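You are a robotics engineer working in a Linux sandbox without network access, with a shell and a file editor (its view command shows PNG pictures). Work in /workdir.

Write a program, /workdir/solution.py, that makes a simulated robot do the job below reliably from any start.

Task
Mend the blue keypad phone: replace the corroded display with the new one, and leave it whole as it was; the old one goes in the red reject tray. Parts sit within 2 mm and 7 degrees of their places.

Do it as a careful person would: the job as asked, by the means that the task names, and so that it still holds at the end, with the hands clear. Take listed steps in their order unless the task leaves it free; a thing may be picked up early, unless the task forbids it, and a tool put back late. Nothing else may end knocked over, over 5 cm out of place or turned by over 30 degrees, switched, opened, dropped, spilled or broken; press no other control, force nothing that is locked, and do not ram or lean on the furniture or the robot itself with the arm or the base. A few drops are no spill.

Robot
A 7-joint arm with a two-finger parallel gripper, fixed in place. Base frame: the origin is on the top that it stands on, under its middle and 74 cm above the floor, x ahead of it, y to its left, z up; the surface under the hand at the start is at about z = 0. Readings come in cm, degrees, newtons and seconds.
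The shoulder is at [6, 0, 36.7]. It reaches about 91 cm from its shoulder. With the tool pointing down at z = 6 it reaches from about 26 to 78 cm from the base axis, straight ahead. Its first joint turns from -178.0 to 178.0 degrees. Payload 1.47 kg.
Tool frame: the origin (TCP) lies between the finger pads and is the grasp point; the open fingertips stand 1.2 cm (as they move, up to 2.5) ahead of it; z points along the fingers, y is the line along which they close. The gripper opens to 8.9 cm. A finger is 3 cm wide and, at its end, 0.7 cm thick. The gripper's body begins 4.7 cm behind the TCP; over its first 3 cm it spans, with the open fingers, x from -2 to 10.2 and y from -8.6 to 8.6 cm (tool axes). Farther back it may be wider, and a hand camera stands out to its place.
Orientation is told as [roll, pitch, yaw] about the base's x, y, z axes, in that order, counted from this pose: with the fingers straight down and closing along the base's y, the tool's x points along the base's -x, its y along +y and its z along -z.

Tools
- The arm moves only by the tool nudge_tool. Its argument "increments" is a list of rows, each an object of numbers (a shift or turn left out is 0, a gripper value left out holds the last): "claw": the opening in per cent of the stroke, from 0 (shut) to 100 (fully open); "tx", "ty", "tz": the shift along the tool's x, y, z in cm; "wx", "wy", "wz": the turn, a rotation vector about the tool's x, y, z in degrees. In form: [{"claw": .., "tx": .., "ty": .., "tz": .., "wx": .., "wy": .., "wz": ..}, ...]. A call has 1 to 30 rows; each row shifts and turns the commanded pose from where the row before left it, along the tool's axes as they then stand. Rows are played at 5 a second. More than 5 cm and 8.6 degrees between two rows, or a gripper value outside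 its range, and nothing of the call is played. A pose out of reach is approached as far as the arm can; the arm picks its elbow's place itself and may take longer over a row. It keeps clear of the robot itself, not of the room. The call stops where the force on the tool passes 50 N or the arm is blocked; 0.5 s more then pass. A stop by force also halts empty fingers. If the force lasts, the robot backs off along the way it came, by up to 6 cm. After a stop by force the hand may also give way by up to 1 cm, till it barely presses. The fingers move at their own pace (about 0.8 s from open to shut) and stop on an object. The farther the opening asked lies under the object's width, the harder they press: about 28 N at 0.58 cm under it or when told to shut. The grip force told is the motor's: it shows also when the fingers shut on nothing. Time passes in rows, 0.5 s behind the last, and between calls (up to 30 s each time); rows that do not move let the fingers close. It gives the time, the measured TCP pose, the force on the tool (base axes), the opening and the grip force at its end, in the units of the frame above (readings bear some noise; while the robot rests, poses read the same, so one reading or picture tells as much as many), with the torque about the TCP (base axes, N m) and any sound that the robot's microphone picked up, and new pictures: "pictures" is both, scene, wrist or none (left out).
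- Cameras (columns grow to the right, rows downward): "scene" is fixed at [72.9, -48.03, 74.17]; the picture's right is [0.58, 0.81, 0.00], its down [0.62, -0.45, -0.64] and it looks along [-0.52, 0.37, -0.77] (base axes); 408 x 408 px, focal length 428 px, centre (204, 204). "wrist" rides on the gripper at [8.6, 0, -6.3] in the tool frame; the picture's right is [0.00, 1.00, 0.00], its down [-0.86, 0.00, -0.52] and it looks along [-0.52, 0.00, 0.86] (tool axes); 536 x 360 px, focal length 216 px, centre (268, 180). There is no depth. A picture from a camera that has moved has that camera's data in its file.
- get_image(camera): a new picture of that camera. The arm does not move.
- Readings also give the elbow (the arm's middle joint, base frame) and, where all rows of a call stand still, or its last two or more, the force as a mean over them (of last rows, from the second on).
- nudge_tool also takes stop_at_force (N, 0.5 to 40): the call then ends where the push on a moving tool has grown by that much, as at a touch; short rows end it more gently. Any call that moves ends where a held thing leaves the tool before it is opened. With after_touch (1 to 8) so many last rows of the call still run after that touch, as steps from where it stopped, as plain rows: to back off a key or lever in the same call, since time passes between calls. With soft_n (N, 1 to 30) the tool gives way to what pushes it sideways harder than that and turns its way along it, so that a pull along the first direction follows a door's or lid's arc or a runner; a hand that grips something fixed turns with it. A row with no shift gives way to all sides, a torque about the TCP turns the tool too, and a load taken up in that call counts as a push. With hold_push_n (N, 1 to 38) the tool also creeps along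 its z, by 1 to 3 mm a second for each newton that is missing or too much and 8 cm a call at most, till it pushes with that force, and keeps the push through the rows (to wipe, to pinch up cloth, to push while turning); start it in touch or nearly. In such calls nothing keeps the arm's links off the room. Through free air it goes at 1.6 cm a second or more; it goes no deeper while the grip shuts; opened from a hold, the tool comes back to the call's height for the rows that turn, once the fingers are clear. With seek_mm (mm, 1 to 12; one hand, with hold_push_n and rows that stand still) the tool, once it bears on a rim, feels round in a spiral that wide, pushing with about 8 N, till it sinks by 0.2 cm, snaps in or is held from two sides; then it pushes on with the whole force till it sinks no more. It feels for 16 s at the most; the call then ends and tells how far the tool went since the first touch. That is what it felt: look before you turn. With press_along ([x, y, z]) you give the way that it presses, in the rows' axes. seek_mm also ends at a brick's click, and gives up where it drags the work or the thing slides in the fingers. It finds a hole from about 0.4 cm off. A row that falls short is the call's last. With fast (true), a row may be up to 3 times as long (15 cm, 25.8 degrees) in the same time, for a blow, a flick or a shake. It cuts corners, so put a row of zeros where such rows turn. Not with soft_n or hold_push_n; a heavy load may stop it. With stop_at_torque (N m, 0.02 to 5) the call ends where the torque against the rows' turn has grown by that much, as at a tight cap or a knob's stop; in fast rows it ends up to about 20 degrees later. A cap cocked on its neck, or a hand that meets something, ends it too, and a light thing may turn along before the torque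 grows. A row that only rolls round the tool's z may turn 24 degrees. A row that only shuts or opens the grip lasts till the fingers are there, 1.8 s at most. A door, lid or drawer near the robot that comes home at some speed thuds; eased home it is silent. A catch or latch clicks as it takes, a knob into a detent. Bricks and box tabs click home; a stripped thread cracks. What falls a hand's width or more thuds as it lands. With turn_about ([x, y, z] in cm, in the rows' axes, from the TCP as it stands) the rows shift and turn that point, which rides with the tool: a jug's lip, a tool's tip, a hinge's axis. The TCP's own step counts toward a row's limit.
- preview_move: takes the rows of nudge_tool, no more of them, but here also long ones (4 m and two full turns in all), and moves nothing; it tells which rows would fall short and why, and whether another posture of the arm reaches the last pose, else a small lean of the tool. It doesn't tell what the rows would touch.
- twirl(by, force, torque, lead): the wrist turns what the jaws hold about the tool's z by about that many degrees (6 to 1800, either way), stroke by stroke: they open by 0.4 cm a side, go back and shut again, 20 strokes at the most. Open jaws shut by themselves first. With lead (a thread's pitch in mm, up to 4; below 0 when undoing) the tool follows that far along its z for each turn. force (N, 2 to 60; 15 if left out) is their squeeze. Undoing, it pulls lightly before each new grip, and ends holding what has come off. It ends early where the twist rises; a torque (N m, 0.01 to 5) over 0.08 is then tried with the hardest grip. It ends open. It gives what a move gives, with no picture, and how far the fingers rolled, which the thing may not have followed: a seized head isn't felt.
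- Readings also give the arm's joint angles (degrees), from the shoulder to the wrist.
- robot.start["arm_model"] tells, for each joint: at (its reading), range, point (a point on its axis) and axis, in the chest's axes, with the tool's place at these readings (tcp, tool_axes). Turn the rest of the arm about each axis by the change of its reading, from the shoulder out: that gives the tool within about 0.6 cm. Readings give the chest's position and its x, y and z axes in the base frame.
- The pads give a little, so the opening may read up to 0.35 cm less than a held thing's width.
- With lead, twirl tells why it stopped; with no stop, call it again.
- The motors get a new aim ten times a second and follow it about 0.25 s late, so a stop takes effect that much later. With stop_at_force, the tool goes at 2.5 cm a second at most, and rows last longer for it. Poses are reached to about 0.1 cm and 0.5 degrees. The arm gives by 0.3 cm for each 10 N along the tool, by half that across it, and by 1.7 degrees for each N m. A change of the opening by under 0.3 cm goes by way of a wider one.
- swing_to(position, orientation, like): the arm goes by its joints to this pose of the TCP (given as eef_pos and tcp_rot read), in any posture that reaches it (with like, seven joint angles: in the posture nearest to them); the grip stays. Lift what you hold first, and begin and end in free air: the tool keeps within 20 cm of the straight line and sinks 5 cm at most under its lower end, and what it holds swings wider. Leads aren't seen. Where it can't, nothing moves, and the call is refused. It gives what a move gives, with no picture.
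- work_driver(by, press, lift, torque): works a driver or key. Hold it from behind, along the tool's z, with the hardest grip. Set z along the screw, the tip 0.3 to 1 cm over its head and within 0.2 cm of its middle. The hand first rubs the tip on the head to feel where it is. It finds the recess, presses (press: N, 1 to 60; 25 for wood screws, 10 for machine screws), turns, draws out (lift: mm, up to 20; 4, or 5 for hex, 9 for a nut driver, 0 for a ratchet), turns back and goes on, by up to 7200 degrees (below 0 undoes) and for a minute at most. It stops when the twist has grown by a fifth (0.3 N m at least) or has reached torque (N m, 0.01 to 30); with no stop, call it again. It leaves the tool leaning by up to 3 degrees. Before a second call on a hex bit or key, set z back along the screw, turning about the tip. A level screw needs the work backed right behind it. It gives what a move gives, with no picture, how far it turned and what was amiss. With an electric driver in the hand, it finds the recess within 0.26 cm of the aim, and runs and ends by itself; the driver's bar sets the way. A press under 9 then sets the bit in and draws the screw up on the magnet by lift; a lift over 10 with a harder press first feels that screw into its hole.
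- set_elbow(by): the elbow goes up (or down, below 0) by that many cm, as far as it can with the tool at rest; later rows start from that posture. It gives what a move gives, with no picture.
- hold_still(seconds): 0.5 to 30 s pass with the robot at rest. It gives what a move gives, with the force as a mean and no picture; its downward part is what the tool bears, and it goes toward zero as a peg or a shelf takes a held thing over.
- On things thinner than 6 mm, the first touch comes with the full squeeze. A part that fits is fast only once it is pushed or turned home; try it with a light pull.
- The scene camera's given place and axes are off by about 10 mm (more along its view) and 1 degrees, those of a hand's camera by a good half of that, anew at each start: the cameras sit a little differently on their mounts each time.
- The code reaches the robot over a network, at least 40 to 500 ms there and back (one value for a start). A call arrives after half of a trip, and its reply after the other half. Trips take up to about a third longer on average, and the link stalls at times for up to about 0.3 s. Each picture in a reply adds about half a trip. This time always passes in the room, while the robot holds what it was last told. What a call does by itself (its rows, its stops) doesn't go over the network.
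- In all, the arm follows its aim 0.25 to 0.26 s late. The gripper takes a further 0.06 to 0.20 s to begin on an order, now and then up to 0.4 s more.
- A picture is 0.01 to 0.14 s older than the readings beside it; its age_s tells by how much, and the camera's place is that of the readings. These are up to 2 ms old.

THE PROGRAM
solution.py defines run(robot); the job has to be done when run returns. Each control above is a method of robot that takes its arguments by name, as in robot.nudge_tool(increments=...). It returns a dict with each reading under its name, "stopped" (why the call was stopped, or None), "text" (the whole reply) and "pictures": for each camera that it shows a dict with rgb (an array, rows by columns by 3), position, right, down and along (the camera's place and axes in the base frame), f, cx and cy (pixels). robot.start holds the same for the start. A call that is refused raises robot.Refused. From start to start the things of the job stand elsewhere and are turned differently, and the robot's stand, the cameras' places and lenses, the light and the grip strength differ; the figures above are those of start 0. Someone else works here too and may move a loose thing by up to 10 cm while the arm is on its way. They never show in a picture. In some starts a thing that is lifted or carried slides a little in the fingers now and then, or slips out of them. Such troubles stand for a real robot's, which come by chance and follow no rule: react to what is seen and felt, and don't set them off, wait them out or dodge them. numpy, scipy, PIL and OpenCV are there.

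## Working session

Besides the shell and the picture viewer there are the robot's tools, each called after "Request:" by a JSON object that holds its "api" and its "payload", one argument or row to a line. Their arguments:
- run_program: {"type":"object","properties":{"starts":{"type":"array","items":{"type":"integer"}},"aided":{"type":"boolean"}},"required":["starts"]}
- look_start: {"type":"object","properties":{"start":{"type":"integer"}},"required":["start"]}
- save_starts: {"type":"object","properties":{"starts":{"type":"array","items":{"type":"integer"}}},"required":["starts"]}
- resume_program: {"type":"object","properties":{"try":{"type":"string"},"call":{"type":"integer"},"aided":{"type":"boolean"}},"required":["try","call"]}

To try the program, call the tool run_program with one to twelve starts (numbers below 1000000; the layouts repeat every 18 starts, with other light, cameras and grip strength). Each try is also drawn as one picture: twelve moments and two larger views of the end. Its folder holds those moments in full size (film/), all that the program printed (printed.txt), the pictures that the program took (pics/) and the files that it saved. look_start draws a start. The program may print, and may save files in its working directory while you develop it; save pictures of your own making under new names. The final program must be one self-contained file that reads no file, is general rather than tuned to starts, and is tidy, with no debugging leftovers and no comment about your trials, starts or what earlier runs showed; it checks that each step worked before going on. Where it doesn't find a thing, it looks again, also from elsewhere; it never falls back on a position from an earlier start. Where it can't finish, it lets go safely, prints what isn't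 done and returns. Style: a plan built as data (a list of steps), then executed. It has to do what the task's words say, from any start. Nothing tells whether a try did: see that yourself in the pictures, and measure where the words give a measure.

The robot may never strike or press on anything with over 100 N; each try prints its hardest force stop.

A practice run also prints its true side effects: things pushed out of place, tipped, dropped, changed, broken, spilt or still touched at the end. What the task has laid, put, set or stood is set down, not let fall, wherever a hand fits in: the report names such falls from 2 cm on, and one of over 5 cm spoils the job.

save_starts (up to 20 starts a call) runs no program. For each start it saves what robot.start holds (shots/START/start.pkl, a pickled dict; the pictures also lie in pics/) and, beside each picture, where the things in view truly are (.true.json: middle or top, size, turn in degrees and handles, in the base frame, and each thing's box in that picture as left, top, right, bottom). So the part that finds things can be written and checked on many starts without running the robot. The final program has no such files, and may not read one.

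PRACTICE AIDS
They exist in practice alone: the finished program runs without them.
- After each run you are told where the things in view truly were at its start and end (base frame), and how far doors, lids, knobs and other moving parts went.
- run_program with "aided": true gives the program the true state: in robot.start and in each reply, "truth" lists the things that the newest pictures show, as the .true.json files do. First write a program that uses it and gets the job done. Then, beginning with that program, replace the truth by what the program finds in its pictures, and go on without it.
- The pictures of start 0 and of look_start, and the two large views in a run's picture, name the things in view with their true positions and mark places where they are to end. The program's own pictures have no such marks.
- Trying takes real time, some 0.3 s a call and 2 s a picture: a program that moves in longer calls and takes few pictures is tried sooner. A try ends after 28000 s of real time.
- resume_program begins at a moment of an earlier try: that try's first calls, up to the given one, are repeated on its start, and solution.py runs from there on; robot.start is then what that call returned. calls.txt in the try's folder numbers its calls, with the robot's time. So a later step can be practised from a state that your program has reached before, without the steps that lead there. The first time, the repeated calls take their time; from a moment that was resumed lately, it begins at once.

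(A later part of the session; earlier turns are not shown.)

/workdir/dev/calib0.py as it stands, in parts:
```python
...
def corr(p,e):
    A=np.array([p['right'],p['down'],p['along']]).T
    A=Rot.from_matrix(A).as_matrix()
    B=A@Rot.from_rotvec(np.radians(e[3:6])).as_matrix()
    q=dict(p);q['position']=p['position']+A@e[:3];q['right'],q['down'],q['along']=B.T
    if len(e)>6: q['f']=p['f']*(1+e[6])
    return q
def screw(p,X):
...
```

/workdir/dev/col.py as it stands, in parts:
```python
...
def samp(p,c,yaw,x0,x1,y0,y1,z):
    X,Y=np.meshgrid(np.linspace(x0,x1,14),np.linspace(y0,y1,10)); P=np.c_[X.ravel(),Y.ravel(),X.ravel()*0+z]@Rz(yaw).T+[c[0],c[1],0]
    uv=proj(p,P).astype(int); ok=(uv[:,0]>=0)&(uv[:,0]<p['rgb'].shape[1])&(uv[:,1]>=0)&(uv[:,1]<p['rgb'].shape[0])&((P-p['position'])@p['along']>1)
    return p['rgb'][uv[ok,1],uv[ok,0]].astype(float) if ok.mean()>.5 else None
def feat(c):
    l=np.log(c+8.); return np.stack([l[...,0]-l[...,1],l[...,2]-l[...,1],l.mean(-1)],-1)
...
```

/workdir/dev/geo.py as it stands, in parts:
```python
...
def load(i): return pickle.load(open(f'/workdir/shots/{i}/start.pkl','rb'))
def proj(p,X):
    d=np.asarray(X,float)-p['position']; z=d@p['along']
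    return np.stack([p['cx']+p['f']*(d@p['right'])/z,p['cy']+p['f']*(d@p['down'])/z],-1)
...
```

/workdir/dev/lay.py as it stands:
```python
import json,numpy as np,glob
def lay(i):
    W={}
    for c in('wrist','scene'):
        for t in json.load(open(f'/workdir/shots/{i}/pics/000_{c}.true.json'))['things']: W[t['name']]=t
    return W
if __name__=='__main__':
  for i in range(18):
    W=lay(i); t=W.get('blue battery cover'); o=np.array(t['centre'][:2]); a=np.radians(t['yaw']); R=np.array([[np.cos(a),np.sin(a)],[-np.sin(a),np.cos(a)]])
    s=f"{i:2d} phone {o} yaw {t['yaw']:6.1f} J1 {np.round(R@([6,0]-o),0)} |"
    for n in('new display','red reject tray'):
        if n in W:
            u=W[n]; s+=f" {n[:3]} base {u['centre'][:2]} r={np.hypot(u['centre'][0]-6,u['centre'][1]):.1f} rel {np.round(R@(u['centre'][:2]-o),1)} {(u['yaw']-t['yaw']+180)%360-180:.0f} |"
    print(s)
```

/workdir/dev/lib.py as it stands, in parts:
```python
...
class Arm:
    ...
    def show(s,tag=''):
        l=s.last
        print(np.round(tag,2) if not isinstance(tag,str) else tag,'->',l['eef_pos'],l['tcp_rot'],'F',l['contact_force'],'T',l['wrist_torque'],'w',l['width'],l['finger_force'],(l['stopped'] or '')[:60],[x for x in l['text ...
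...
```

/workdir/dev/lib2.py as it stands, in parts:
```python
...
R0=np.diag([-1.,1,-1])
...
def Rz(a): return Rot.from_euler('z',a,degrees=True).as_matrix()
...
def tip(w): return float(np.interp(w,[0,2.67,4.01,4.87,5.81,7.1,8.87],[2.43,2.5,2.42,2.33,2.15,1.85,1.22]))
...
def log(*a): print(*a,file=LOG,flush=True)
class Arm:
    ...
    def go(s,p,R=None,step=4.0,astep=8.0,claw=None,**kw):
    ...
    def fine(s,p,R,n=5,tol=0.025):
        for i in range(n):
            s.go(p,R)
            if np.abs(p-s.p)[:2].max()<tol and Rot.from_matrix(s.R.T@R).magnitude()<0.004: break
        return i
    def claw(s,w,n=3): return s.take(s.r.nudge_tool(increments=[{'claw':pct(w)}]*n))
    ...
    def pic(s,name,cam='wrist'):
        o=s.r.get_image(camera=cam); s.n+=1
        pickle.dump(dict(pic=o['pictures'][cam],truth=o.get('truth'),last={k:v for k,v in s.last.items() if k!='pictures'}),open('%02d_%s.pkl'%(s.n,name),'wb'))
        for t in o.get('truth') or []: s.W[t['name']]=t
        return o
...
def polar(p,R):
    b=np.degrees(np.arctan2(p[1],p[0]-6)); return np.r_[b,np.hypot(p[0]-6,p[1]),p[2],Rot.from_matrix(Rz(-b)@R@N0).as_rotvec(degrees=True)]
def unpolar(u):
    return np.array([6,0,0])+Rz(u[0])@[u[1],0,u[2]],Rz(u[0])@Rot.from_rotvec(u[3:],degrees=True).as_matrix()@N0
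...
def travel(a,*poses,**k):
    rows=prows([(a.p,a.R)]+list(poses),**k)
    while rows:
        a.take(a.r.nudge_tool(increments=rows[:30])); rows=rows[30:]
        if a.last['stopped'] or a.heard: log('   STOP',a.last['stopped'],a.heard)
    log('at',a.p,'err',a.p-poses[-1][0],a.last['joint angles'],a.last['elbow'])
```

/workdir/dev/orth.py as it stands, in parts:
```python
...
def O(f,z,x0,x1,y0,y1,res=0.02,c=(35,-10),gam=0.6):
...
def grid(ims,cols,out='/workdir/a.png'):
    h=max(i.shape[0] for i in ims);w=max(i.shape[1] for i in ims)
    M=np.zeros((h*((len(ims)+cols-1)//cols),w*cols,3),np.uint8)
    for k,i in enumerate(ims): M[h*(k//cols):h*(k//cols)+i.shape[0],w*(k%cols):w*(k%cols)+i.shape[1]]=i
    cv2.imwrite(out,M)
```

```bash
cd /workdir; cat > dev/col2.py <<'E'
import sys,glob; sys.path.insert(0,'/workdir/dev')
from col import *
def calib(files,c):
    obs=[]
    for f in files:
        p=pickle.load(open(f,'rb'))['pic']
        if p['position'][2]>22: continue
        for sx in(-1,1):
            for sy in(-1,1):
                s=screw(p,[c[0]+sx*8.1,c[1]+sy*4.1,0.85])
                if s is not None: obs.append((p,sx,sy,s[0]))
    def res(x): return np.concatenate([proj(corr(p,x),[c[0]+sx*8.1,c[1]+sy*4.1,.85])-uv for p,sx,sy,uv in obs])
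    r=least_squares(res,np.zeros(6),loss='soft_l1',f_scale=0.3); print(len(obs),r.x,np.median(np.abs(r.fun))); return r.x
if __name__=='__main__':
  e=calib(glob.glob('runs/01[03589]_start16/*.pkl'),(35,10)); np.save('dev/e16.npy',e)
  e0=np.load('dev/e0.npy')
  REG={'grey inner housing':[('hous',-5.5,-4.8,-1.2,1.2,.55),('hous2',-2.5,-1.4,-2,2,.55),('batt',.5,4.2,-1.7,1.7,1.15),('strip',-.6,-.2,-1.7,1.7,1.15)],'red circuit board':[('red',-5.3,5.3,1.8,2.1,-.1),('can',-2,0,-1.7,.5,.08),('spk',-4.1,-3.5,-.3,.3,.4)],
   'corroded display':[('old',-2,1,-1.6,1.6,.25),('tab',1.55,1.85,-.7,.7,.25)],'new display':[('new',-2,1,-1.6,1.6,.25),('tab',1.55,1.85,-.7,.7,.25)],'phone fascia':[('plate',-8.5,-7,-3,3,-1.4),('plate2',7,8.5,-3,3,-1.4),('amber',6.25,6.55,1.3,2.4,-.35),('amber2',-6.55,-6.25,1.3,2.4,-.35)],'blue battery cover':[('blue',-2,2,-2,2,.4)],'leaflet':[]}
  from collections import defaultdict
  S=defaultdict(list)
  for f in glob.glob('runs/010_start16/*.pkl')+glob.glob('runs/01[35]_start16/*.pkl')+glob.glob('runs/010_start0/*.pkl'):
    d=pickle.load(open(f,'rb')); p=corr(d['pic'],e if 'start16' in f else e0)
    F=feat(p['rgb'].astype(float)); T0=np.array([.08,-.19]) if 'start16' in f else np.array([.11,-.22])
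    m=np.abs(F[...,:2]-T0).max(-1)<.03
    if m.mean()<.05: continue
    T=np.median(F[m],0)
    names=[t['name'] for t in d['truth']]
    for t in d['truth']:
        if t.get('tilt'): continue
        for n,*a in REG.get(t['name'],[]):
            if n in('hous','hous2','batt','strip') and 'purple keypad-phone battery' not in names: continue
            c=samp(p,t['centre'],t['yaw'],*a[:4],a[4]+t['centre'][2])
            if c is not None: S[n].append(np.r_[np.median(feat(c),0)-T,np.std(feat(c),0)])
  for n,v in S.items():
    v=np.array(v); print(n,len(v),'p20',np.percentile(v[:,:3],20,0).round(2),'med',np.median(v[:,:3],0).round(2),'p80',np.percentile(v[:,:3],80,0).round(2),'sd',np.median(v[:,3:],0).round(2))
E
python3 dev/col2.py | sed 's/  */ /g'
cat > /tmp/o.py <<'E'
import sys; sys.path.insert(0,'/workdir/dev')
import orth; from orth import *
orth.e=np.load('/workdir/dev/e16.npy'); c=(35,10)
import glob
print([f.split('/')[-1] for f in sorted(glob.glob('/workdir/runs/013_start16/*.pkl'))])
grid([O('013_start16/02_home',4.1,-7,7,-3.5,3.5,.015,c),O('013_start16/03_home',3.3,-7,7,-3.5,3.5,.015,c),O('013_start16/04_home',2.6,-7,7,-3.5,3.5,.015,c),O('013_start16/06_home',2.5,-7,7,-3.5,3.5,.015,c),O('010_start16/20_left',2.5,-7,7,-3.5,3.5,.015,c),O('010_start16/28_left',3.9,-7,7,-3.5,3.5,.015,c)],2)
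E
python3 /tmp/o.py
```

```text
140 [ 0.05 0.373 0.22 0.152 -0.365 -0.318] 0.39791587106091697
new 58 p20 [-0.06 0.11 -0.46] med [-0.05 0.13 -0.23] p80 [-0.04 0.14 0.12] sd [0.01 0.01 0.06]
tab 69 p20 [ 0.05 -0.82 -0.87] med [ 0.35 -0.33 -0.58] p80 [ 0.41 0.05 -0.39] sd [0.02 0.08 0.07]
plate2 96 p20 [-0.1 0.14 -1.04] med [-0.1 0.23 -0.94] p80 [-0.02 0.24 -0.54] sd [0.02 0.02 0.24]
hous 45 p20 [-0.38 0.18 -1.1 ] med [-0.08 0.18 -0.53] p80 [-0.07 0.59 -0.37] sd [0.01 0.01 0.1 ]
hous2 44 p20 [-0.42 0.17 -1.17] med [-0.08 0.18 -0.82] p80 [-0.07 0.61 -0.57] sd [0.02 0.02 0.12]
batt 46 p20 [-0.46 0.54 -0.86] med [ 0.13 0.64 -0.71] p80 [ 0.33 0.81 -0.52] sd [0.1 0.15 0.25]
strip 44 p20 [-0.43 -0.04 -1.13] med [ 0. -0.01 -0.34] p80 [ 0.01 0.62 -0.19] sd [0.01 0.04 0.08]
plate 88 p20 [-0.1 0.17 -1.32] med [-0.09 0.22 -1.17] p80 [-0.07 0.24 -1.04] sd [0.02 0.02 0.2 ]
amber 90 p20 [ 0.11 -1.02 -0.83] med [ 0.17 -0.86 -0.55] p80 [ 0.19 0.14 -0.3 ] sd [0.01 0.08 0.13]
amber2 82 p20 [-0.08 -1.04 -1.17] med [ 0.17 -0.54 -0.95] p80 [ 0.2 0.19 -0.72] sd [0.01 0.08 0.1 ]
blue 87 p20 [-0.46 0.55 -0.93] med [-0.41 0.62 -0.76] p80 [-0.31 0.65 -0.57] sd [0.06 0.05 0.13]
red 48 p20 [-0.44 0.1 -1.07] med [ 0.17 0.52 -1.01] p80 [ 0.59 0.63 -0.78] sd [0.2 0.04 0.24]
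can 48 p20 [-0.44 0.11 -1.09] med [-0.04 0.4 -0.77] p80 [ 0.06 0.62 -0. ] sd [0.08 0.08 0.2 ]
spk 48 p20 [-0.39 0.16 -1.56] med [-0.08 0.17 -1.18] p80 [-0.07 0.59 -0.85] sd [0.02 0.01 0.04]
old 13 p20 [-0.04 0.02 -0.96] med [-0.03 0.05 -0.77] p80 [-0.02 0.07 -0.74] sd [0.2 0.08 0.33]
['01_look.pkl', '02_home.pkl', '03_home.pkl', '04_home.pkl', '05_board.pkl', '06_home.pkl', '07_disp.pkl']
```

View /workdir/a.png

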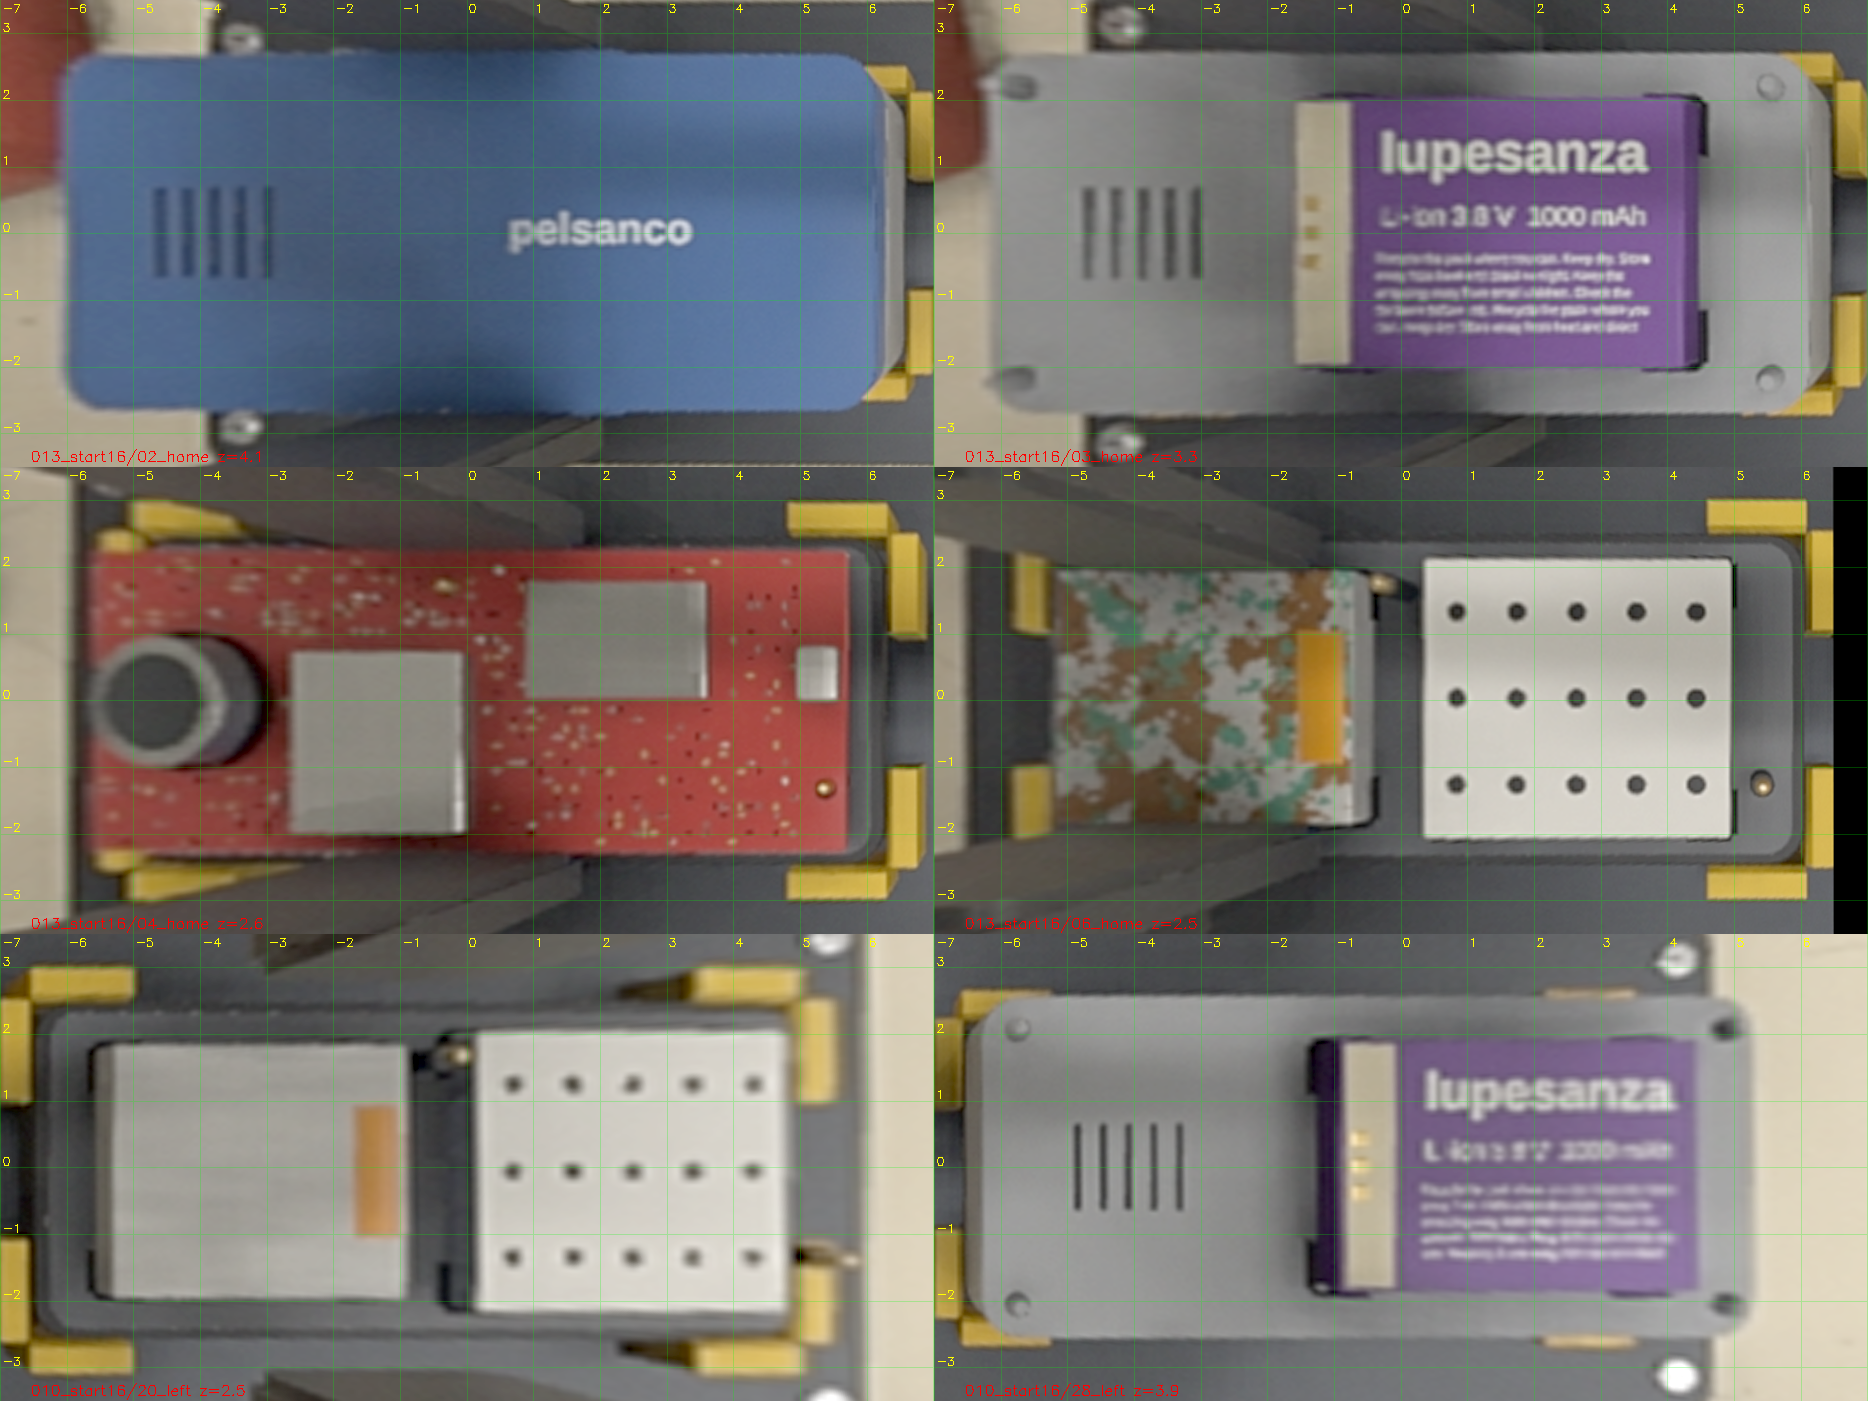

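```bash
cd /workdir; cat > dev/e16.py <<'E'
def run(robot):
    a=Arm(robot)
    t=a.W['blue battery cover']; o=np.array(t['centre'][:2]+[0.]); Rp=Rz(t['yaw']); R=Rp@Rz(180)@R0
    def P(x,y,z): return o+Rp@[x,y,z]
    u=polar(a.p,a.R); u[2]=max(u[2],32); v=polar(o,R); v[1]=max(v[1],31); v[2]=u[2]; w=v.copy(); w[2]=20
    travel(a,unpolar(u),unpolar(v),unpolar(w)); a.pic('s0')
    def views(tag,c=None,yaws=(-130,-90,-45,0,45,90,130)):
        c=o if c is None else c
        for k,y in enumerate(yaws):
            Rr=Rz(y)@R; z=(8.5,11,9.5)[k%3]
            travel(a,(c+[0,0,z]-Rr[:,0]*(0,2,1)[k%3],Rr)); a.pic(tag)
        travel(a,(c+[0,0,10],R))
    def grab(src,w):
        a.go(src+[0,0,4+tip(w)],R,claw=w+1); a.fine(src+[0,0,tip(w)+.5],R,n=1); a.fine(src+[0,0,tip(w)],R,n=2); a.claw(w-0.6); a.pic('held')
        a.go(a.p+[0,0,1.2],R,step=0.1); a.pic('up')
    def park(dst,w,zc):
        a.go([a.p[0],a.p[1],zc+tip(w)],R); a.go([dst[0],dst[1],zc+tip(w)],R,step=2); a.go(dst+[0,0,tip(w)+.6],R); a.pic('over')
        a.go(a.p-[0,0,1.5],step=0.1,stop_at_force=3); a.claw(w+1,2); a.go([dst[0],dst[1],10],R); a.claw(8.9); a.pic('left')
    views('A'); grab(P(0,0,3.4),5.6); park(P(16,-14,.1),5.6,4.6)
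    views('B'); grab(P(0,0,2.3),5.4); park(P(0,-12,.4),5.4,4.2)
    views('C'); grab(P(0,0,2.15),4.5); park(P(2,-12,1.7),4.5,3.4)
    views('D'); grab(P(-3,0,2.15),3.8); park(P(25,-7,.15),3.8,3.4)
    views('E',yaws=(-60,0,60))
    t=a.W['new display']; views('N',np.array(t['centre'][:2]+[0.]),(-90,-45,0,45,90))
E
cat dev/lib2.py dev/e16.py > solution.py
```

```text
(no output)
```

Request:
{"api": "run_program", "payload": {
  "starts": [16,29],
  "aided": true
}}

```text
start 16: the program ran to its end; ended at 186 s after 148 calls; force stops 0; side effects: none; picture: runs/022_start16/film.png
truly, at the start (base frame, cm): new display middle [56.5, 7.8, 1.6], turned -32.0 degrees; phone fascia middle [35.0, 10.0, 2.2], turned 0.0 degrees; grey inner housing middle [35.0, 10.0, 2.7], turned 0.0 degrees; blue battery cover middle [35.0, 10.0, 3.7], turned 0.0 degrees; tray top [16.5, 14.2, 0.4], turned 15.0 degrees; leaflet middle [35.0, 32.4, 13.3], turned 0.0 degrees; small parts board middle [56.5, 7.8, 0.7], turned -32.0 degrees; red reject tray middle [16.5, 14.2, 1.0], turned 15.0 degrees
truly, at the end (base frame, cm): keypad middle [37.6, 10.0, 2.2], turned 0.0 degrees; new display middle [56.6, 7.8, 1.6], turned -32.0 degrees; red circuit board middle [37.1, -1.9, 2.2], turned 0.0 degrees; round speaker middle [33.2, -1.9, 2.4], turned 0.0 degrees; phone fascia middle [35.0, 10.0, 2.2], turned 0.0 degrees; grey inner housing middle [35.0, -2.0, 0.9], turned 0.0 degrees; blue battery cover middle [51.0, -4.0, 0.4], turned 0.0 degrees; corroded display middle [59.9, 3.1, 0.6], turned 0.0 degrees; tray top [16.5, 14.2, 0.4], turned 15.0 degrees; small parts board middle [56.6, 7.8, 0.7], turned -32.0 degrees; leaflet middle [35.0, 32.4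, 13.3], turned 0.0 degrees; red reject tray middle [16.5, 14.2, 1.0], turned 15.0 degrees

start 29: the program ran to its end; ended at 240 s after 148 calls; force stops 0; side effects: none; picture: runs/022_start29/film.png
truly, at the start (base frame, cm): new display middle [12.7, -55.8, 1.6], turned -54.0 degrees; phone fascia middle [10.0, -35.0, 2.2], turned -90.0 degrees; grey inner housing middle [10.0, -35.0, 2.7], turned -90.0 degrees; blue battery cover middle [10.0, -35.0, 3.7], turned -90.0 degrees; tray top [12.3, -18.6, 0.4], turned -115.0 degrees; leaflet middle [32.2, -36.1, 13.3], turned -90.0 degrees; small parts board middle [12.7, -55.8, 0.7], turned -54.0 degrees; red reject tray middle [12.3, -18.6, 1.0], turned -115.0 degrees
truly, at the end (base frame, cm): keypad middle [10.0, -37.6, 2.2], turned -90.0 degrees; new display middle [12.7, -55.8, 1.6], turned -54.0 degrees; red circuit board middle [-2.0, -37.1, 2.2], turned -90.0 degrees; round speaker middle [-2.0, -33.2, 2.4], turned -90.0 degrees; phone fascia middle [10.0, -35.0, 2.2], turned -90.0 degrees; grey inner housing middle [-2.0, -35.1, 0.9], turned -90.0 degrees; blue battery cover middle [-4.0, -50.9, 0.4], turned -90.0 degrees; corroded display middle [3.0, -60.1, 0.3], turned -90.0 degrees; tray top [12.3, -18.6, 0.4], turned -115.0 degrees; small parts board middle [12.7, -55.8, 0.7], turned -54.0 degrees; leaflet middle [32.2, -36.1, 13.3], turned -90.0 degrees; red reject tray middle [12.3, -18.6, 1.0], turned -115.0 degrees
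```

```bash
mkdir -p /workdir/src; cd /workdir/src; cat > p1.py <<'E'
"""Mend the blue keypad phone: swap its corroded display for the new one and close it again.

Lengths are in cm, angles in degrees and forces in newtons.  Poses are 4 x 4 matrices in the
robot's base frame.  The frame of a thing lies in the middle of its underside, with x along it.
"""
import itertools
from collections import namedtuple

import cv2
import numpy as np
from scipy.optimize import least_squares
from scipy.spatial.transform import Rotation

RANDOM = np.random.default_rng(1)


class Trouble(Exception):
    """Something that keeps a step from being done."""


# ---------------------------------------------------------------- poses

def twist(vector):
    """Pose(s) from a shift and a rotation vector."""
    vector = np.asarray(vector, float)
    result = np.zeros(vector.shape[:-1] + (4, 4))
    result[..., :3, :3] = Rotation.from_rotvec(vector[..., 3:], degrees=True).as_matrix()
    result[..., :3, 3] = vector[..., :3]
    result[..., 3, 3] = 1
    return result


def pose(x=0.0, y=0.0, z=0.0, roll=0.0, pitch=0.0, yaw=0.0):
    return twist([x, y, z, roll, pitch, yaw])


def inverse(frame):
    return np.linalg.inv(frame)


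def offset(origin, frame):
    """Shift and rotation vector that lead from origin to frame, in origin's axes."""
    step = inverse(origin) @ frame
    return np.r_[step[:3, 3], Rotation.from_matrix(step[:3, :3]).as_rotvec(degrees=True)]


def place(frame, points):
    """Points given in a frame (or in many frames), seen from outside it."""
    return points @ np.swapaxes(frame[..., :3, :3], -1, -2) + frame[..., None, :3, 3]


def raised(frame, height):
    return pose(z=height) @ frame


def heading(frame):
    return np.degrees(np.arctan2(frame[1, 0], frame[0, 0]))


def tilt(frame):
    return np.degrees(np.arccos(min(1.0, abs(frame[2, 2]))))


def levelled(frame, height=0.0):
    return pose(frame[0, 3], frame[1, 3], height, yaw=heading(frame))


def distance(first, second):
    return np.linalg.norm(first[:3, 3] - second[:3, 3])


# ---------------------------------------------------------------- what the things look like

# A block's top shows its colour.  Its outline is "sharp" (good for measuring), "faint" or None.
Block = namedtuple("Block", "colour x y z outline corner", defaults=("sharp", 0.0))


def spaced(low, high, step):
    """Middles of equal cells, about one step long, between low and high."""
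    count = max(1, int(round((high - low) / step)))
    return low + (np.arange(count) + 0.5) * (high - low) / count


def rim(block, step):
    """Points along the outline of a block, each with its outward direction."""
    (x0, x1), (y0, y1), corner = block.x, block.y, block.corner
    if 2 * corner >= x1 - x0 - 1e-6:
        angles = np.radians(np.arange(0, 360, 45))
        return [((x0 + x1) / 2 + corner * c, (y0 + y1) / 2 + corner * s, c, s)
                for c, s in zip(np.cos(angles), np.sin(angles))]
    cut = max(corner, 0.15)
    along = spaced(x0 + cut, x1 - cut, step) if x1 - x0 > 2 * cut else []
    across = spaced(y0 + cut, y1 - cut, 0.7 * step) if y1 - y0 > 2 * cut else []
    return ([(x, y, 0, side) for x in along for y, side in ((y0, -1), (y1, 1))]
            + [(x, y, side, 0) for y in across for x, side in ((x0, -1), (x1, 1))])


class Shape:
    """A thing made of blocks: coloured spots and edges to see it by, and solids to keep clear of."""

    def __init__(self, blocks, clue, step, solids=None, frame=np.eye(4)):
        self.clue, self.frame = clue, frame
        self.solids = np.array([block[1:4] for block in solids or blocks if block.z[1] > block.z[0]])
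        spots, colours, edges = [], [], []
        for index, block in enumerate(blocks):
            grain = step / 2 if block.colour == clue and np.ptp(block.x) < 2 * step else step
            for x, y in itertools.product(spaced(*block.x, grain), spaced(*block.y, grain)):
                covered = any(b.x[0] - 0.1 < x < b.x[1] + 0.1 and b.y[0] - 0.1 < y < b.y[1] + 0.1
                              for b in blocks[index + 1:])
                if block.colour and not covered:
                    spots.append((x, y, block.z[1]))
                    colours.append(block.colour)
            for x, y, out_x, out_y in rim(block, 0.7 * step) if block.outline else []:
                wall, sharp = block.z[1] - block.z[0], block.outline == "sharp"
                edges.append((x, y, block.z[1], out_x, out_y, -wall, sharp, index))
                if wall:
                    edges.append((x, y, block.z[0], out_x, out_y, wall, sharp, index))
        edges = np.array(edges)
        self.spots, self.colours = place(frame, np.array(spots)), np.array(colours)
        self.edges = place(frame, edges[:, :3])
        self.outward = np.c_[edges[:, 3:5], np.zeros(len(edges))] @ frame[:3, :3].T
        self.along = np.cross(frame[:3, 2], self.outward)
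        self.wall = edges[:, 5]
        self.sharp = edges[:, 6] > 0
        self.block = edges[:, 7]


def span(first, second):
    return min(first, second), max(first, second)


def slots(height):
    return [Block(None, (x - 0.07, x + 0.07), (-0.65, 0.65), (height, height), "faint")
            for x in (-4.7, -4.3, -3.9, -3.5, -3.1)]


CORNERS = list(itertools.product((-1, 1), repeat=2))
PLATE = Block("dark", (-8.9, 8.9), (-4.9, 4.9), (0, 0.8), corner=0.6)
SCREWS = [Block(None, span(7.8 * a, 8.4 * a), span(3.8 * b, 4.4 * b), (0.85, 0.85), corner=0.3)
          for a, b in CORNERS]
GUIDES = ([Block("amber", span(6.15 * a, 6.65 * a), span(1.1 * b, 2.75 * b), (1.8, 1.8)) for a, b in CORNERS]
          + [Block("amber", span(4.5 * a, 6.1 * a), span(2.75 * b, 3.25 * b), (1.8, 1.8)) for a, b in CORNERS])
FASCIA = Block(None, (-6.1, 6.1), (-2.7, 2.7), (0.8, 2.0), None)
KEYPAD = Block(None, (0.3, 4.9), (-2.1, 2.1), (2.0, 2.5), None)
PINS = [Block(None, (x - 0.15, x + 0.15), (y - 0.15, y + 0.15), (2.0, 2.8), None)
        for x, y in ((-0.3, 1.7), (5.3, -1.3))]
FIXTURE_SOLIDS = [PLATE, FASCIA, KEYPAD] + PINS + [guide._replace(z=(0.8, 1.9)) for guide in GUIDES]
LID = Block("blue", (-6.1, 6.1), (-2.7, 2.7), (0, 0.8), corner=0.8)
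TAB = Block("orange", (1.4, 2.05), (-1.0, 1.0), (0.5, 0.5))
BIG_CAN = Block("light", (-2.2, 0.2), (-1.9, 0.7), (0.1, 0.28))

FIXTURE = Shape([PLATE, FASCIA] + SCREWS + GUIDES, "amber", 0.9, FIXTURE_SOLIDS)
PHONE = Shape([PLATE] + SCREWS + [LID._replace(z=(3.3, 4.1))], "blue", 1.0)
COVER = Shape([LID, Block("light", (0.7, 3.2), (-0.15, 0.15), (0.8, 0.8), "faint")] + slots(0.8), "blue", 0.8)
HOUSING = Shape([Block("grey", (-6.1, 6.1), (-2.7, 2.7), (0, 1.4), corner=0.8),
                 Block("purple", (-0.9, 4.5), (-1.9, 1.9), (1.4, 2.0)),
                 Block(None, (-0.9, -0.2), (-1.9, 1.9), (2.0, 2.0), None)] + slots(1.4), "purple", 0.8)
BOARD = Shape([Block("red", (-5.5, 5.7), (-2.25, 2.25), (0, 0.1)), BIG_CAN,
               Block("light", (1.1, 3.7), (0.0, 1.75), (0.1, 0.28)),
               Block(None, (-4.7, -2.9), (-0.9, 0.9), (0.1, 0.6), None),
               Block("dark", (-4.2, -3.4), (-0.4, 0.4), (0.6, 0.6), None)], "red", 0.7)
OLD_DISPLAY = Shape([Block("stained", (-2.2, 2.2), (-1.9, 1.9), (0, 0.5)), TAB], "orange", 0.5)
NEW_DISPLAY = Shape([Block("light", (-2.2, 2.2), (-1.9, 1.9), (0, 0.5)), TAB], "orange", 0.5)
STAND = Shape([Block("light", (-3.5, 3.5), (-3.0, 3.0), (0, 0.5), corner=0.5),
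               Block("pink", (-1.6, 1.6), (-1.2, 1.2), (0.5, 1.3))], "pink", 0.7)
TRAY = Shape([Block("red", (-6, 6), (-4.5, 4.5), (0, 2.0), corner=1.0)], "red", 1.0,
             [Block(None, (-6, 6), (-4.5, 4.5), (0, 0.4))]
             + [Block(None, span(5.6 * a, 6 * a), (-4.5, 4.5), (0, 2.0)) for a in (-1, 1)]
             + [Block(None, (-6, 6), span(4.1 * a, 4.5 * a), (0, 2.0)) for a in (-1, 1)])
LEAFLET = Shape([Block("table", (-24, 24), (-3, 8), (0, 0), None),
                 Block("paper", (-21, 21), (0, 20), (0, 0), "faint"),
                 Block(None, (-19.4, 19.4), (1.6, 20), (0, 0), None)], "paper", 1.5,
                [Block(None, (-21, 21), (0, 30.5), (-8, 0))], pose(roll=61))
E
cat > p2.py <<'E'


# ---------------------------------------------------------------- seeing

# Ranges of log(red / green), log(blue / green) and log brightness, counted from the table top's,
# then the width of the fade beyond them and the weight of that colour as evidence.
PALETTE = {
    "table": ((-0.03, 0.05), (-0.07, 0.04), (-0.9, 0.3), 0.04, 1.0),
    "paper": ((-0.09, 0.0), (0.06, 0.19), (-0.45, 0.7), 0.04, 1.0),
    "light": ((-0.1, 0.0), (0.06, 0.22), (-0.8, 0.7), 0.06, 1.0),
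    "grey": ((-0.12, -0.03), (0.12, 0.26), (-0.95, 0.1), 0.06, 1.0),
    "dark": ((-0.18, 0.0), (0.12, 0.4), (-3.0, -0.85), 0.1, 1.0),
    "blue": ((-0.6, -0.26), (0.45, 0.9), (-1.7, 0.1), 0.12, 1.5),
    "purple": ((0.03, 0.5), (0.3, 1.0), (-1.7, 0.1), 0.1, 2.0),
    "red": ((0.4, 1.5), (-0.15, 0.25), (-1.9, 0.1), 0.15, 1.5),
    "pink": ((0.12, 0.4), (0.1, 0.3), (-0.6, 0.5), 0.06, 2.0),
    "amber": ((0.1, 0.26), (-1.5, -0.45), (-1.4, 0.1), 0.1, 2.0),
    "orange": ((0.27, 0.6), (-1.4, -0.15), (-1.2, 0.3), 0.1, 3.0),
    "rust": ((0.14, 0.4), (-0.35, -0.05), (-1.5, -0.4), 0.06, 1.0),
    "verdigris": ((-0.55, -0.18), (-0.08, 0.16), (-1.4, -0.1), 0.06, 1.0),
}
TABLE_TONE = np.array([0.08, -0.2, 5.15])
FAINT_EDGE = 0.035


def tones(rgb):
    logs = np.log(rgb + 8.0)
    return np.dstack([logs[..., 0] - logs[..., 1], logs[..., 2] - logs[..., 1], logs.mean(axis=2)])


def sample(image, pixels, method=cv2.INTER_LINEAR):
    """Values of an image at a 2-D array of pixel places; zero outside it."""
    return cv2.remap(image, (pixels - 0.5).astype(np.float32), None, method)


class Camera:
    """What has been learnt about a camera: the error of its given pose and the table's tone in it."""

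    def __init__(self):
        self.error = np.eye(4)
        self.table = TABLE_TONE.copy()


class View:
    """One picture, with the maps that poses are judged by."""

    def __init__(self, picture, camera):
        self.camera = camera
        self.given = np.eye(4)
        self.given[:3, :3] = Rotation.from_matrix(
            np.array([picture[axis] for axis in ("right", "down", "along")]).T).as_matrix()
        self.given[:3, 3] = picture["position"]
        self.focal, self.centre = picture["f"], np.array([picture["cx"], picture["cy"]])
        self.rgb = cv2.GaussianBlur(np.asarray(picture["rgb"], np.float32), (0, 0), 0.6)
        self.tones = tones(self.rgb)
        self.open = np.ones(self.rgb.shape[:2], np.float32)
        self.maps = {}

    @property
    def frame(self):
        return self.given @ self.camera.error

    def project(self, points, frame=np.eye(4), eye=None):
        seen = place(inverse(self.frame if eye is None else eye) @ frame, points)
        return np.where(seen[..., 2:] > 0.5,
                        self.centre + self.focal * seen[..., :2] / np.maximum(seen[..., 2:], 0.5), -99.0)

    def lift(self, pixels, height):
        """Points at the given heights that show at these pixels; nan where there are none."""
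        rays = np.c_[(pixels - self.centre) / self.focal, np.ones(len(pixels))] @ self.frame[:3, :3].T
        reach = (height - self.frame[2, 3]) / np.where(rays[:, 2] < -0.05, rays[:, 2], np.nan)
        return self.frame[:3, 3] + rays * reach[:, None]

    def hide(self, corners, margin):
        """Leave out the part of the picture that a convex body covers."""
        seen = place(inverse(self.frame), corners)
        pixels = self.centre + self.focal * seen[:, :2] / np.maximum(seen[:, 2:], 0.5)
        hull = cv2.convexHull(np.round(pixels).astype(np.int32))
        cv2.fillConvexPoly(self.open, hull, 0)
        cv2.polylines(self.open, [hull], True, 0, 2 * margin + 1)

    def shows(self, pixels):
        return sample(self.open, pixels[None])[0] > 0.99

    def reference(self):
        """Tone of the table top in this picture, whose exposure may differ from the last one's."""
        if "reference" not in self.maps:
            alike = np.abs(self.tones[..., :2] - self.camera.table[:2]).max(axis=2) < 0.04
            level = np.percentile(self.tones[alike, 2], 65) if alike.mean() > 0.03 else self.camera.table[2]
            self.maps["reference"] = np.r_[self.camera.table[:2], level].astype(np.float32)
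        return self.maps["reference"]

    def share(self, colour):
        """From 0 to 1, how well each pixel matches a colour."""
        if colour == "stained":
            stains = np.maximum(self.share("rust"), self.share("verdigris"))
            return cv2.dilate(cv2.blur(stains, (2, 2)), np.ones((7, 7)))
        *ranges, fade, _ = PALETTE[colour]
        low, high = np.array(ranges, np.float32).T + self.reference()
        beyond = np.maximum(low - self.tones, self.tones - high) * np.float32([1, 1, 0.3])
        return np.clip(1 - beyond.max(axis=2) / fade, 0, 1)

    def evidence(self, colour, blur):
        """From -1 to 1, how much each pixel speaks for a colour; 0 where the hand is in the way."""
        if (colour, blur) not in self.maps:
            self.maps[colour, blur] = cv2.GaussianBlur((2 * self.share(colour) - 1) * self.open, (0, 0), blur)
        return self.maps[colour, blur]

    def contrast(self, blur):
        """Products of the picture's gradients (xx, xy, yy), which give the contrast across any line."""
        if blur not in self.maps:
            smooth = cv2.GaussianBlur(self.rgb, (0, 0), blur) * (1 + blur) / np.exp(self.reference()[2]) / 2
            down, right = np.gradient(smooth, axis=(0, 1))
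            products = np.dstack([(a * b).mean(axis=2) for a, b in ((right, right), (right, down), (down, down))])
            self.maps[blur] = np.where(self.open[..., None] > 0, products,
                                       np.float32([1, 0, 1]) * FAINT_EDGE ** 2).astype(np.float32)
        return self.maps[blur]


def visible_edges(shape, frame, view):
    """Indices of the edge points that a view shows, with their pixels and the edges' normals there."""
    pixels = view.project(shape.edges, frame)
    run = view.project(shape.edges + 0.05 * shape.along, frame) - pixels
    normals = run[:, ::-1] * [1, -1] / np.maximum(np.linalg.norm(run, axis=1, keepdims=True), 1e-9)
    other_end = view.project(shape.edges + shape.wall[:, None] * shape.frame[:3, 2], frame)
    wall_pixels = np.abs(((other_end - pixels) * normals).sum(axis=1))
    facing = ((place(inverse(frame), view.frame[None, :3, 3]) - shape.edges) * shape.outward).sum(axis=1) > 0
    seen = np.where(shape.wall > 0, facing, (shape.wall == 0) | ~facing | (wall_pixels > 3.5))
    index = np.flatnonzero(seen & view.shows(pixels + 3 * normals) & view.shows(pixels - 3 * normals))
    return index, pixels[index], normals[index]


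def colour_score(shape, frames, view, blur):
    pixels = view.project(shape.spots, frames)
    total, weights = 0.0, 0.0
    for colour in np.unique(shape.colours):
        chosen = shape.colours == colour
        weight = PALETTE[colour][-1] if colour in PALETTE else 1.0
        total = total + weight * sample(view.evidence(colour, blur), pixels[:, chosen]).sum(axis=1)
        weights += weight * chosen.sum()
    return total / weights


def edge_score(shape, frames, view, blur):
    """Mean contrast, from 0 to 1, across the edges; the first frame decides which of them show."""
    index, _, normals = visible_edges(shape, frames[0], view)
    if len(index) < 8:
        return np.zeros(len(frames))
    products = sample(view.contrast(blur), view.project(shape.edges[index], frames))
    mix = np.c_[normals[:, 0] ** 2, 2 * normals[:, 0] * normals[:, 1], normals[:, 1] ** 2]
    strength = np.sqrt(np.maximum((products * mix).sum(axis=2), 0))
    return (strength / (strength + FAINT_EDGE)).mean(axis=1)


def match(shape, frames, views, blur):
    """How well a shape in each of these poses explains the views: about 1 if it is there, 0 if not."""
    return np.mean([0.5 * colour_score(shape, frames, view, blur) + edge_score(shape, frames, view, blur)
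                    for view in views], axis=0)


def climb(shape, start, views, spread, rounds=8, count=250):
    """Random search around a pose, narrowing round by round."""
    best, cover = np.zeros(6), np.diag(np.square(spread))
    for blur in np.geomspace(3.0, 0.8, 3).repeat(rounds // 3 + 1)[-rounds:]:
        trials = RANDOM.multivariate_normal(best, cover, count)
        trials[0] = best
        scores = match(shape, start @ twist(trials), views, blur) - 0.002 * np.square(trials / spread).sum(axis=1)
        elite = trials[np.argsort(-scores)[:count // 12]]
        best = elite[:count // 25].mean(axis=0)
        cover = 0.8 * (elite - best).T @ (elite - best) / len(elite) + 0.15 * cover
    return start @ twist(best)


def measure_edges(shape, frame, view, reach):
    """Edge points of the shape, with the places and normals of the picture's edges next to them."""
    index, pixels, normals = visible_edges(shape, frame, view)
    keep = shape.sharp[index]
    index, pixels, normals = index[keep], pixels[keep], normals[keep]
    if not len(index):
        return index, pixels, normals
    steps = np.arange(-reach - 1, reach + 1.01, 0.25)
    lines = pixels[:, None] + steps[:, None] * normals[:, None]
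    sideways = (normals[:, ::-1] * [1, -1])[:, None]
    profile = np.mean([sample(view.rgb, lines + s * sideways, cv2.INTER_CUBIC) for s in (-1.5, 0, 1.5)], axis=0)
    slope = np.linalg.norm(profile[:, 4:] - profile[:, :-4], axis=2) / np.exp(view.reference()[2])
    before, middle, after, steps = slope[:, :-2], slope[:, 1:-1], slope[:, 2:], steps[3:-3]
    merit = np.where((middle >= before) & (middle > after), middle * np.exp(-np.square(steps / reach)), 0)
    row, peak = np.arange(len(index)), merit.argmax(axis=1)
    bend = np.minimum((before - 2 * middle + after)[row, peak], -1e-9)
    shift = steps[peak] + 0.125 * np.clip((before - after)[row, peak] / bend, -1, 1)
    keep = merit[row, peak] > FAINT_EDGE
    return index[keep], (pixels + shift[:, None] * normals)[keep], normals[keep]


def edge_errors(shape, frame, view, measured, eye=None):
    index, pixels, normals = measured
    return ((view.project(shape.edges[index], frame, eye) - pixels) * normals).sum(axis=1)


def polish(shape, frame, views, prior, spread):
    """Least-squares fit of the edges, held to a prior pose as firmly as its spread says."""
    for reach in (2.5, 2.0, 1.5):
        measured = [measure_edges(shape, frame, view, reach) for view in views]

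        def errors(step):
            trial = frame @ twist(step)
            misses = np.concatenate([edge_errors(shape, trial, *pair) for pair in zip(views, measured)])
            return np.r_[misses / np.sqrt(np.hypot(misses, 0.5) / 0.5), offset(prior, trial) / spread]

        frame = frame @ twist(least_squares(errors, np.zeros(6), x_scale=[1, 1, 1, 10, 10, 10], max_nfev=8).x)
    return frame


def quality(shape, frame, views):
    return match(shape, frame[None], views, 0.8)[0]


def track(shape, start, views, spread):
    """Pose of a shape that should be near the given one, and how well it matches there."""
    frame = polish(shape, climb(shape, start, views, np.array(spread)), views, start, np.array(spread))
    return frame, quality(shape, frame, views)


def search(shape, views, heights, spread, allowed=None, count=4):
    """Likely poses of a shape wherever its telling colour shows, best first, with their quality."""
    clues, trials = shape.spots[shape.colours == shape.clue], []
    for view in views:
        rows, columns = np.nonzero(view.evidence(shape.clue, 0.8) > 0.2)
        if len(rows):
            chosen = RANDOM.integers(len(rows), size=3000)
            frames = twist(np.outer(RANDOM.uniform(-180, 180, len(chosen)), [0, 0, 0, 0, 0, 1]))
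            arms = np.einsum("kij,kj->ki", frames[:, :3, :3], RANDOM.choice(clues, len(chosen)))
            levels = RANDOM.choice(heights, len(chosen)) + arms[:, 2]
            frames[:, :3, 3] = view.lift(np.c_[columns[chosen], rows[chosen]] + 0.5, levels) - arms
            frames = frames[np.hypot(frames[:, 0, 3], frames[:, 1, 3]) < 100]
            trials.extend(frames if allowed is None else frames[allowed(frames[:, :3, 3])])
    if not trials:
        return []
    trials, found = np.array(trials), []
    trials = trials[np.argsort(-np.mean([colour_score(shape, trials, view, 1.5) for view in views], axis=0))]
    size = np.ptp(shape.spots[:, 1])
    while len(trials) and len(found) < count:
        first = trials[0]
        found.append(track(shape, first, views, spread))
        alike = (np.linalg.norm(trials[:, :2, 3] - first[:2, 3], axis=1) < size) & (trials[:, :3, 0] @ first[:3, 0] > 0.7)
        trials = trials[~alike]
    return sorted(found, key=lambda result: -result[1])
E
cat > p3.py <<'E'


# ---------------------------------------------------------------- the hand

STROKE = 8.9


def fingertip(width):
    """How far the fingertips stand ahead of the TCP at this opening."""
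    return np.interp(width, [0, 2.67, 4.01, 4.87, 5.81, 7.1, STROKE], [2.43, 2.5, 2.42, 2.33, 2.15, 1.85, 1.22])


def finger_boxes(width):
    tip, gap = fingertip(width), width / 2
    return [((-1.5, 1.5), span(side * (gap + inner), side * (gap + outer)), (tip - back, tip - front))
            for side in (-1, 1)
            for inner, outer, front, back in ((0, 0.7, 0, 1.2), (0, 1.3, 1.2, 4.0), (0, 4.0, 4.0, 9.0))]


def corners(box):
    return np.array(list(itertools.product(*box)), float)
E
cat > ../dev/vt.py <<'E'
import sys,glob,pickle,time; sys.path.insert(0,'/workdir/dev')
for f in ('p1','p2','p3'): exec(open(f'/workdir/src/{f}.py').read())
np.set_printoptions(precision=2,suppress=True,linewidth=200)
def toolpose(l):
    T=np.eye(4); T[:3,:3]=Rotation.from_euler('xyz',l['tcp_rot'],degrees=True).as_matrix()@np.diag([-1.,1,-1]); T[:3,3]=l['eef_pos']; return T
def mkview(d,cam):
    v=View(d['pic'],cam); v.tool=toolpose(d['last']); v.truth={t['name']:t for t in d.get('truth') or []}
    for b in finger_boxes(d['last']['width']): v.hide(place(v.tool,corners(b)),2)
    return v
def lv(f,cam):
    v=mkview(pickle.load(open(f,'rb')),cam); v.name=f; return v
def draw(v,items,k=3,crop=None,mask=True):
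    im=cv2.resize(np.clip(v.rgb,0,255).astype(np.uint8)[...,::-1],None,fx=k,fy=k,interpolation=cv2.INTER_CUBIC)
    if mask:
        c,_=cv2.findContours(cv2.resize((v.open==0).astype(np.uint8),None,fx=k,fy=k),cv2.RETR_LIST,cv2.CHAIN_APPROX_SIMPLE); cv2.drawContours(im,c,-1,(255,0,255),1)
    for sh,T in items:
        i,px,n=visible_edges(sh,T,v)
        for p,nn in zip(px,n):
            t=nn[::-1]*[1,-1]*1.2
            cv2.line(im,tuple(np.round(((p-t)*k-.5)*16).astype(int)),tuple(np.round(((p+t)*k-.5)*16).astype(int)),(0,255,0),1,cv2.LINE_AA,4)
    if crop: im=im[crop[1]*k:crop[3]*k,crop[0]*k:crop[2]*k]
    return np.ascontiguousarray(im)
def grid(ims,cols,out='/workdir/a.png'):
    h=max(i.shape[0] for i in ims);w=max(i.shape[1] for i in ims)
    M=np.zeros((h*((len(ims)+cols-1)//cols),w*cols,3),np.uint8)
    for k,i in enumerate(ims): M[h*(k//cols):h*(k//cols)+i.shape[0],w*(k%cols):w*(k%cols)+i.shape[1]]=i
    cv2.imwrite(out,M)
def calibrate(views,T,cam,free_phone=True):
    for v in views: v.own=track(FIXTURE,T,[v],(.6,.6,.5,1,1,2))[0]
    M=[measure_edges(FIXTURE,v.own,v,1.5) for v in views]
    for it in range(3):
        def err(x):
            E=cam.error@twist(x[:6]); P=T@pose(x[6],x[7],yaw=x[8]) if free_phone else T
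            return np.concatenate([edge_errors(FIXTURE,P,v,m,v.given@E) for v,m in zip(views,M)])
        r=least_squares(err,np.zeros(9),loss='soft_l1',f_scale=.4); x=r.x
        cam.error=cam.error@twist(x[:6]); T=T@pose(x[6],x[7],yaw=x[8]) if free_phone else T
        M=[measure_edges(FIXTURE,T,v,1.5) for v in views]
    return T,np.median(np.abs(r.fun))
E
cat > /tmp/t1.py <<'E'
exec(open('/workdir/dev/vt.py').read())
cam=Camera(); V=[lv(f,cam) for f in sorted(glob.glob('/workdir/runs/022_start16/*_[ABCDE].pkl'))]
t=time.time(); T,r=calibrate(V[::2],pose(35,10),cam); print(time.time()-t,offset(pose(35,10),T),offset(np.eye(4),cam.error),r)
grid([draw(V[3],[(FIXTURE,T),(COVER,raised(T,3.3))],4,(170,0,370,270)),draw(V[9],[(FIXTURE,T),(HOUSING,raised(T,1.9))],4,(130,0,410,270)),draw(V[17],[(FIXTURE,T),(BOARD,raised(T,2.5))],4,(170,0,370,270)),draw(V[23],[(FIXTURE,T),(OLD_DISPLAY,T@pose(-3,0,2))],4,(130,0,410,270))],2)
E
python3 /tmp/t1.py
```

```text
9.074342012405396 [-0.07 -0.02  0.    0.    0.   -0.39] [ 0.16  0.44  0.36  0.31 -0.72 -0.07] 0.31174254491651443
```

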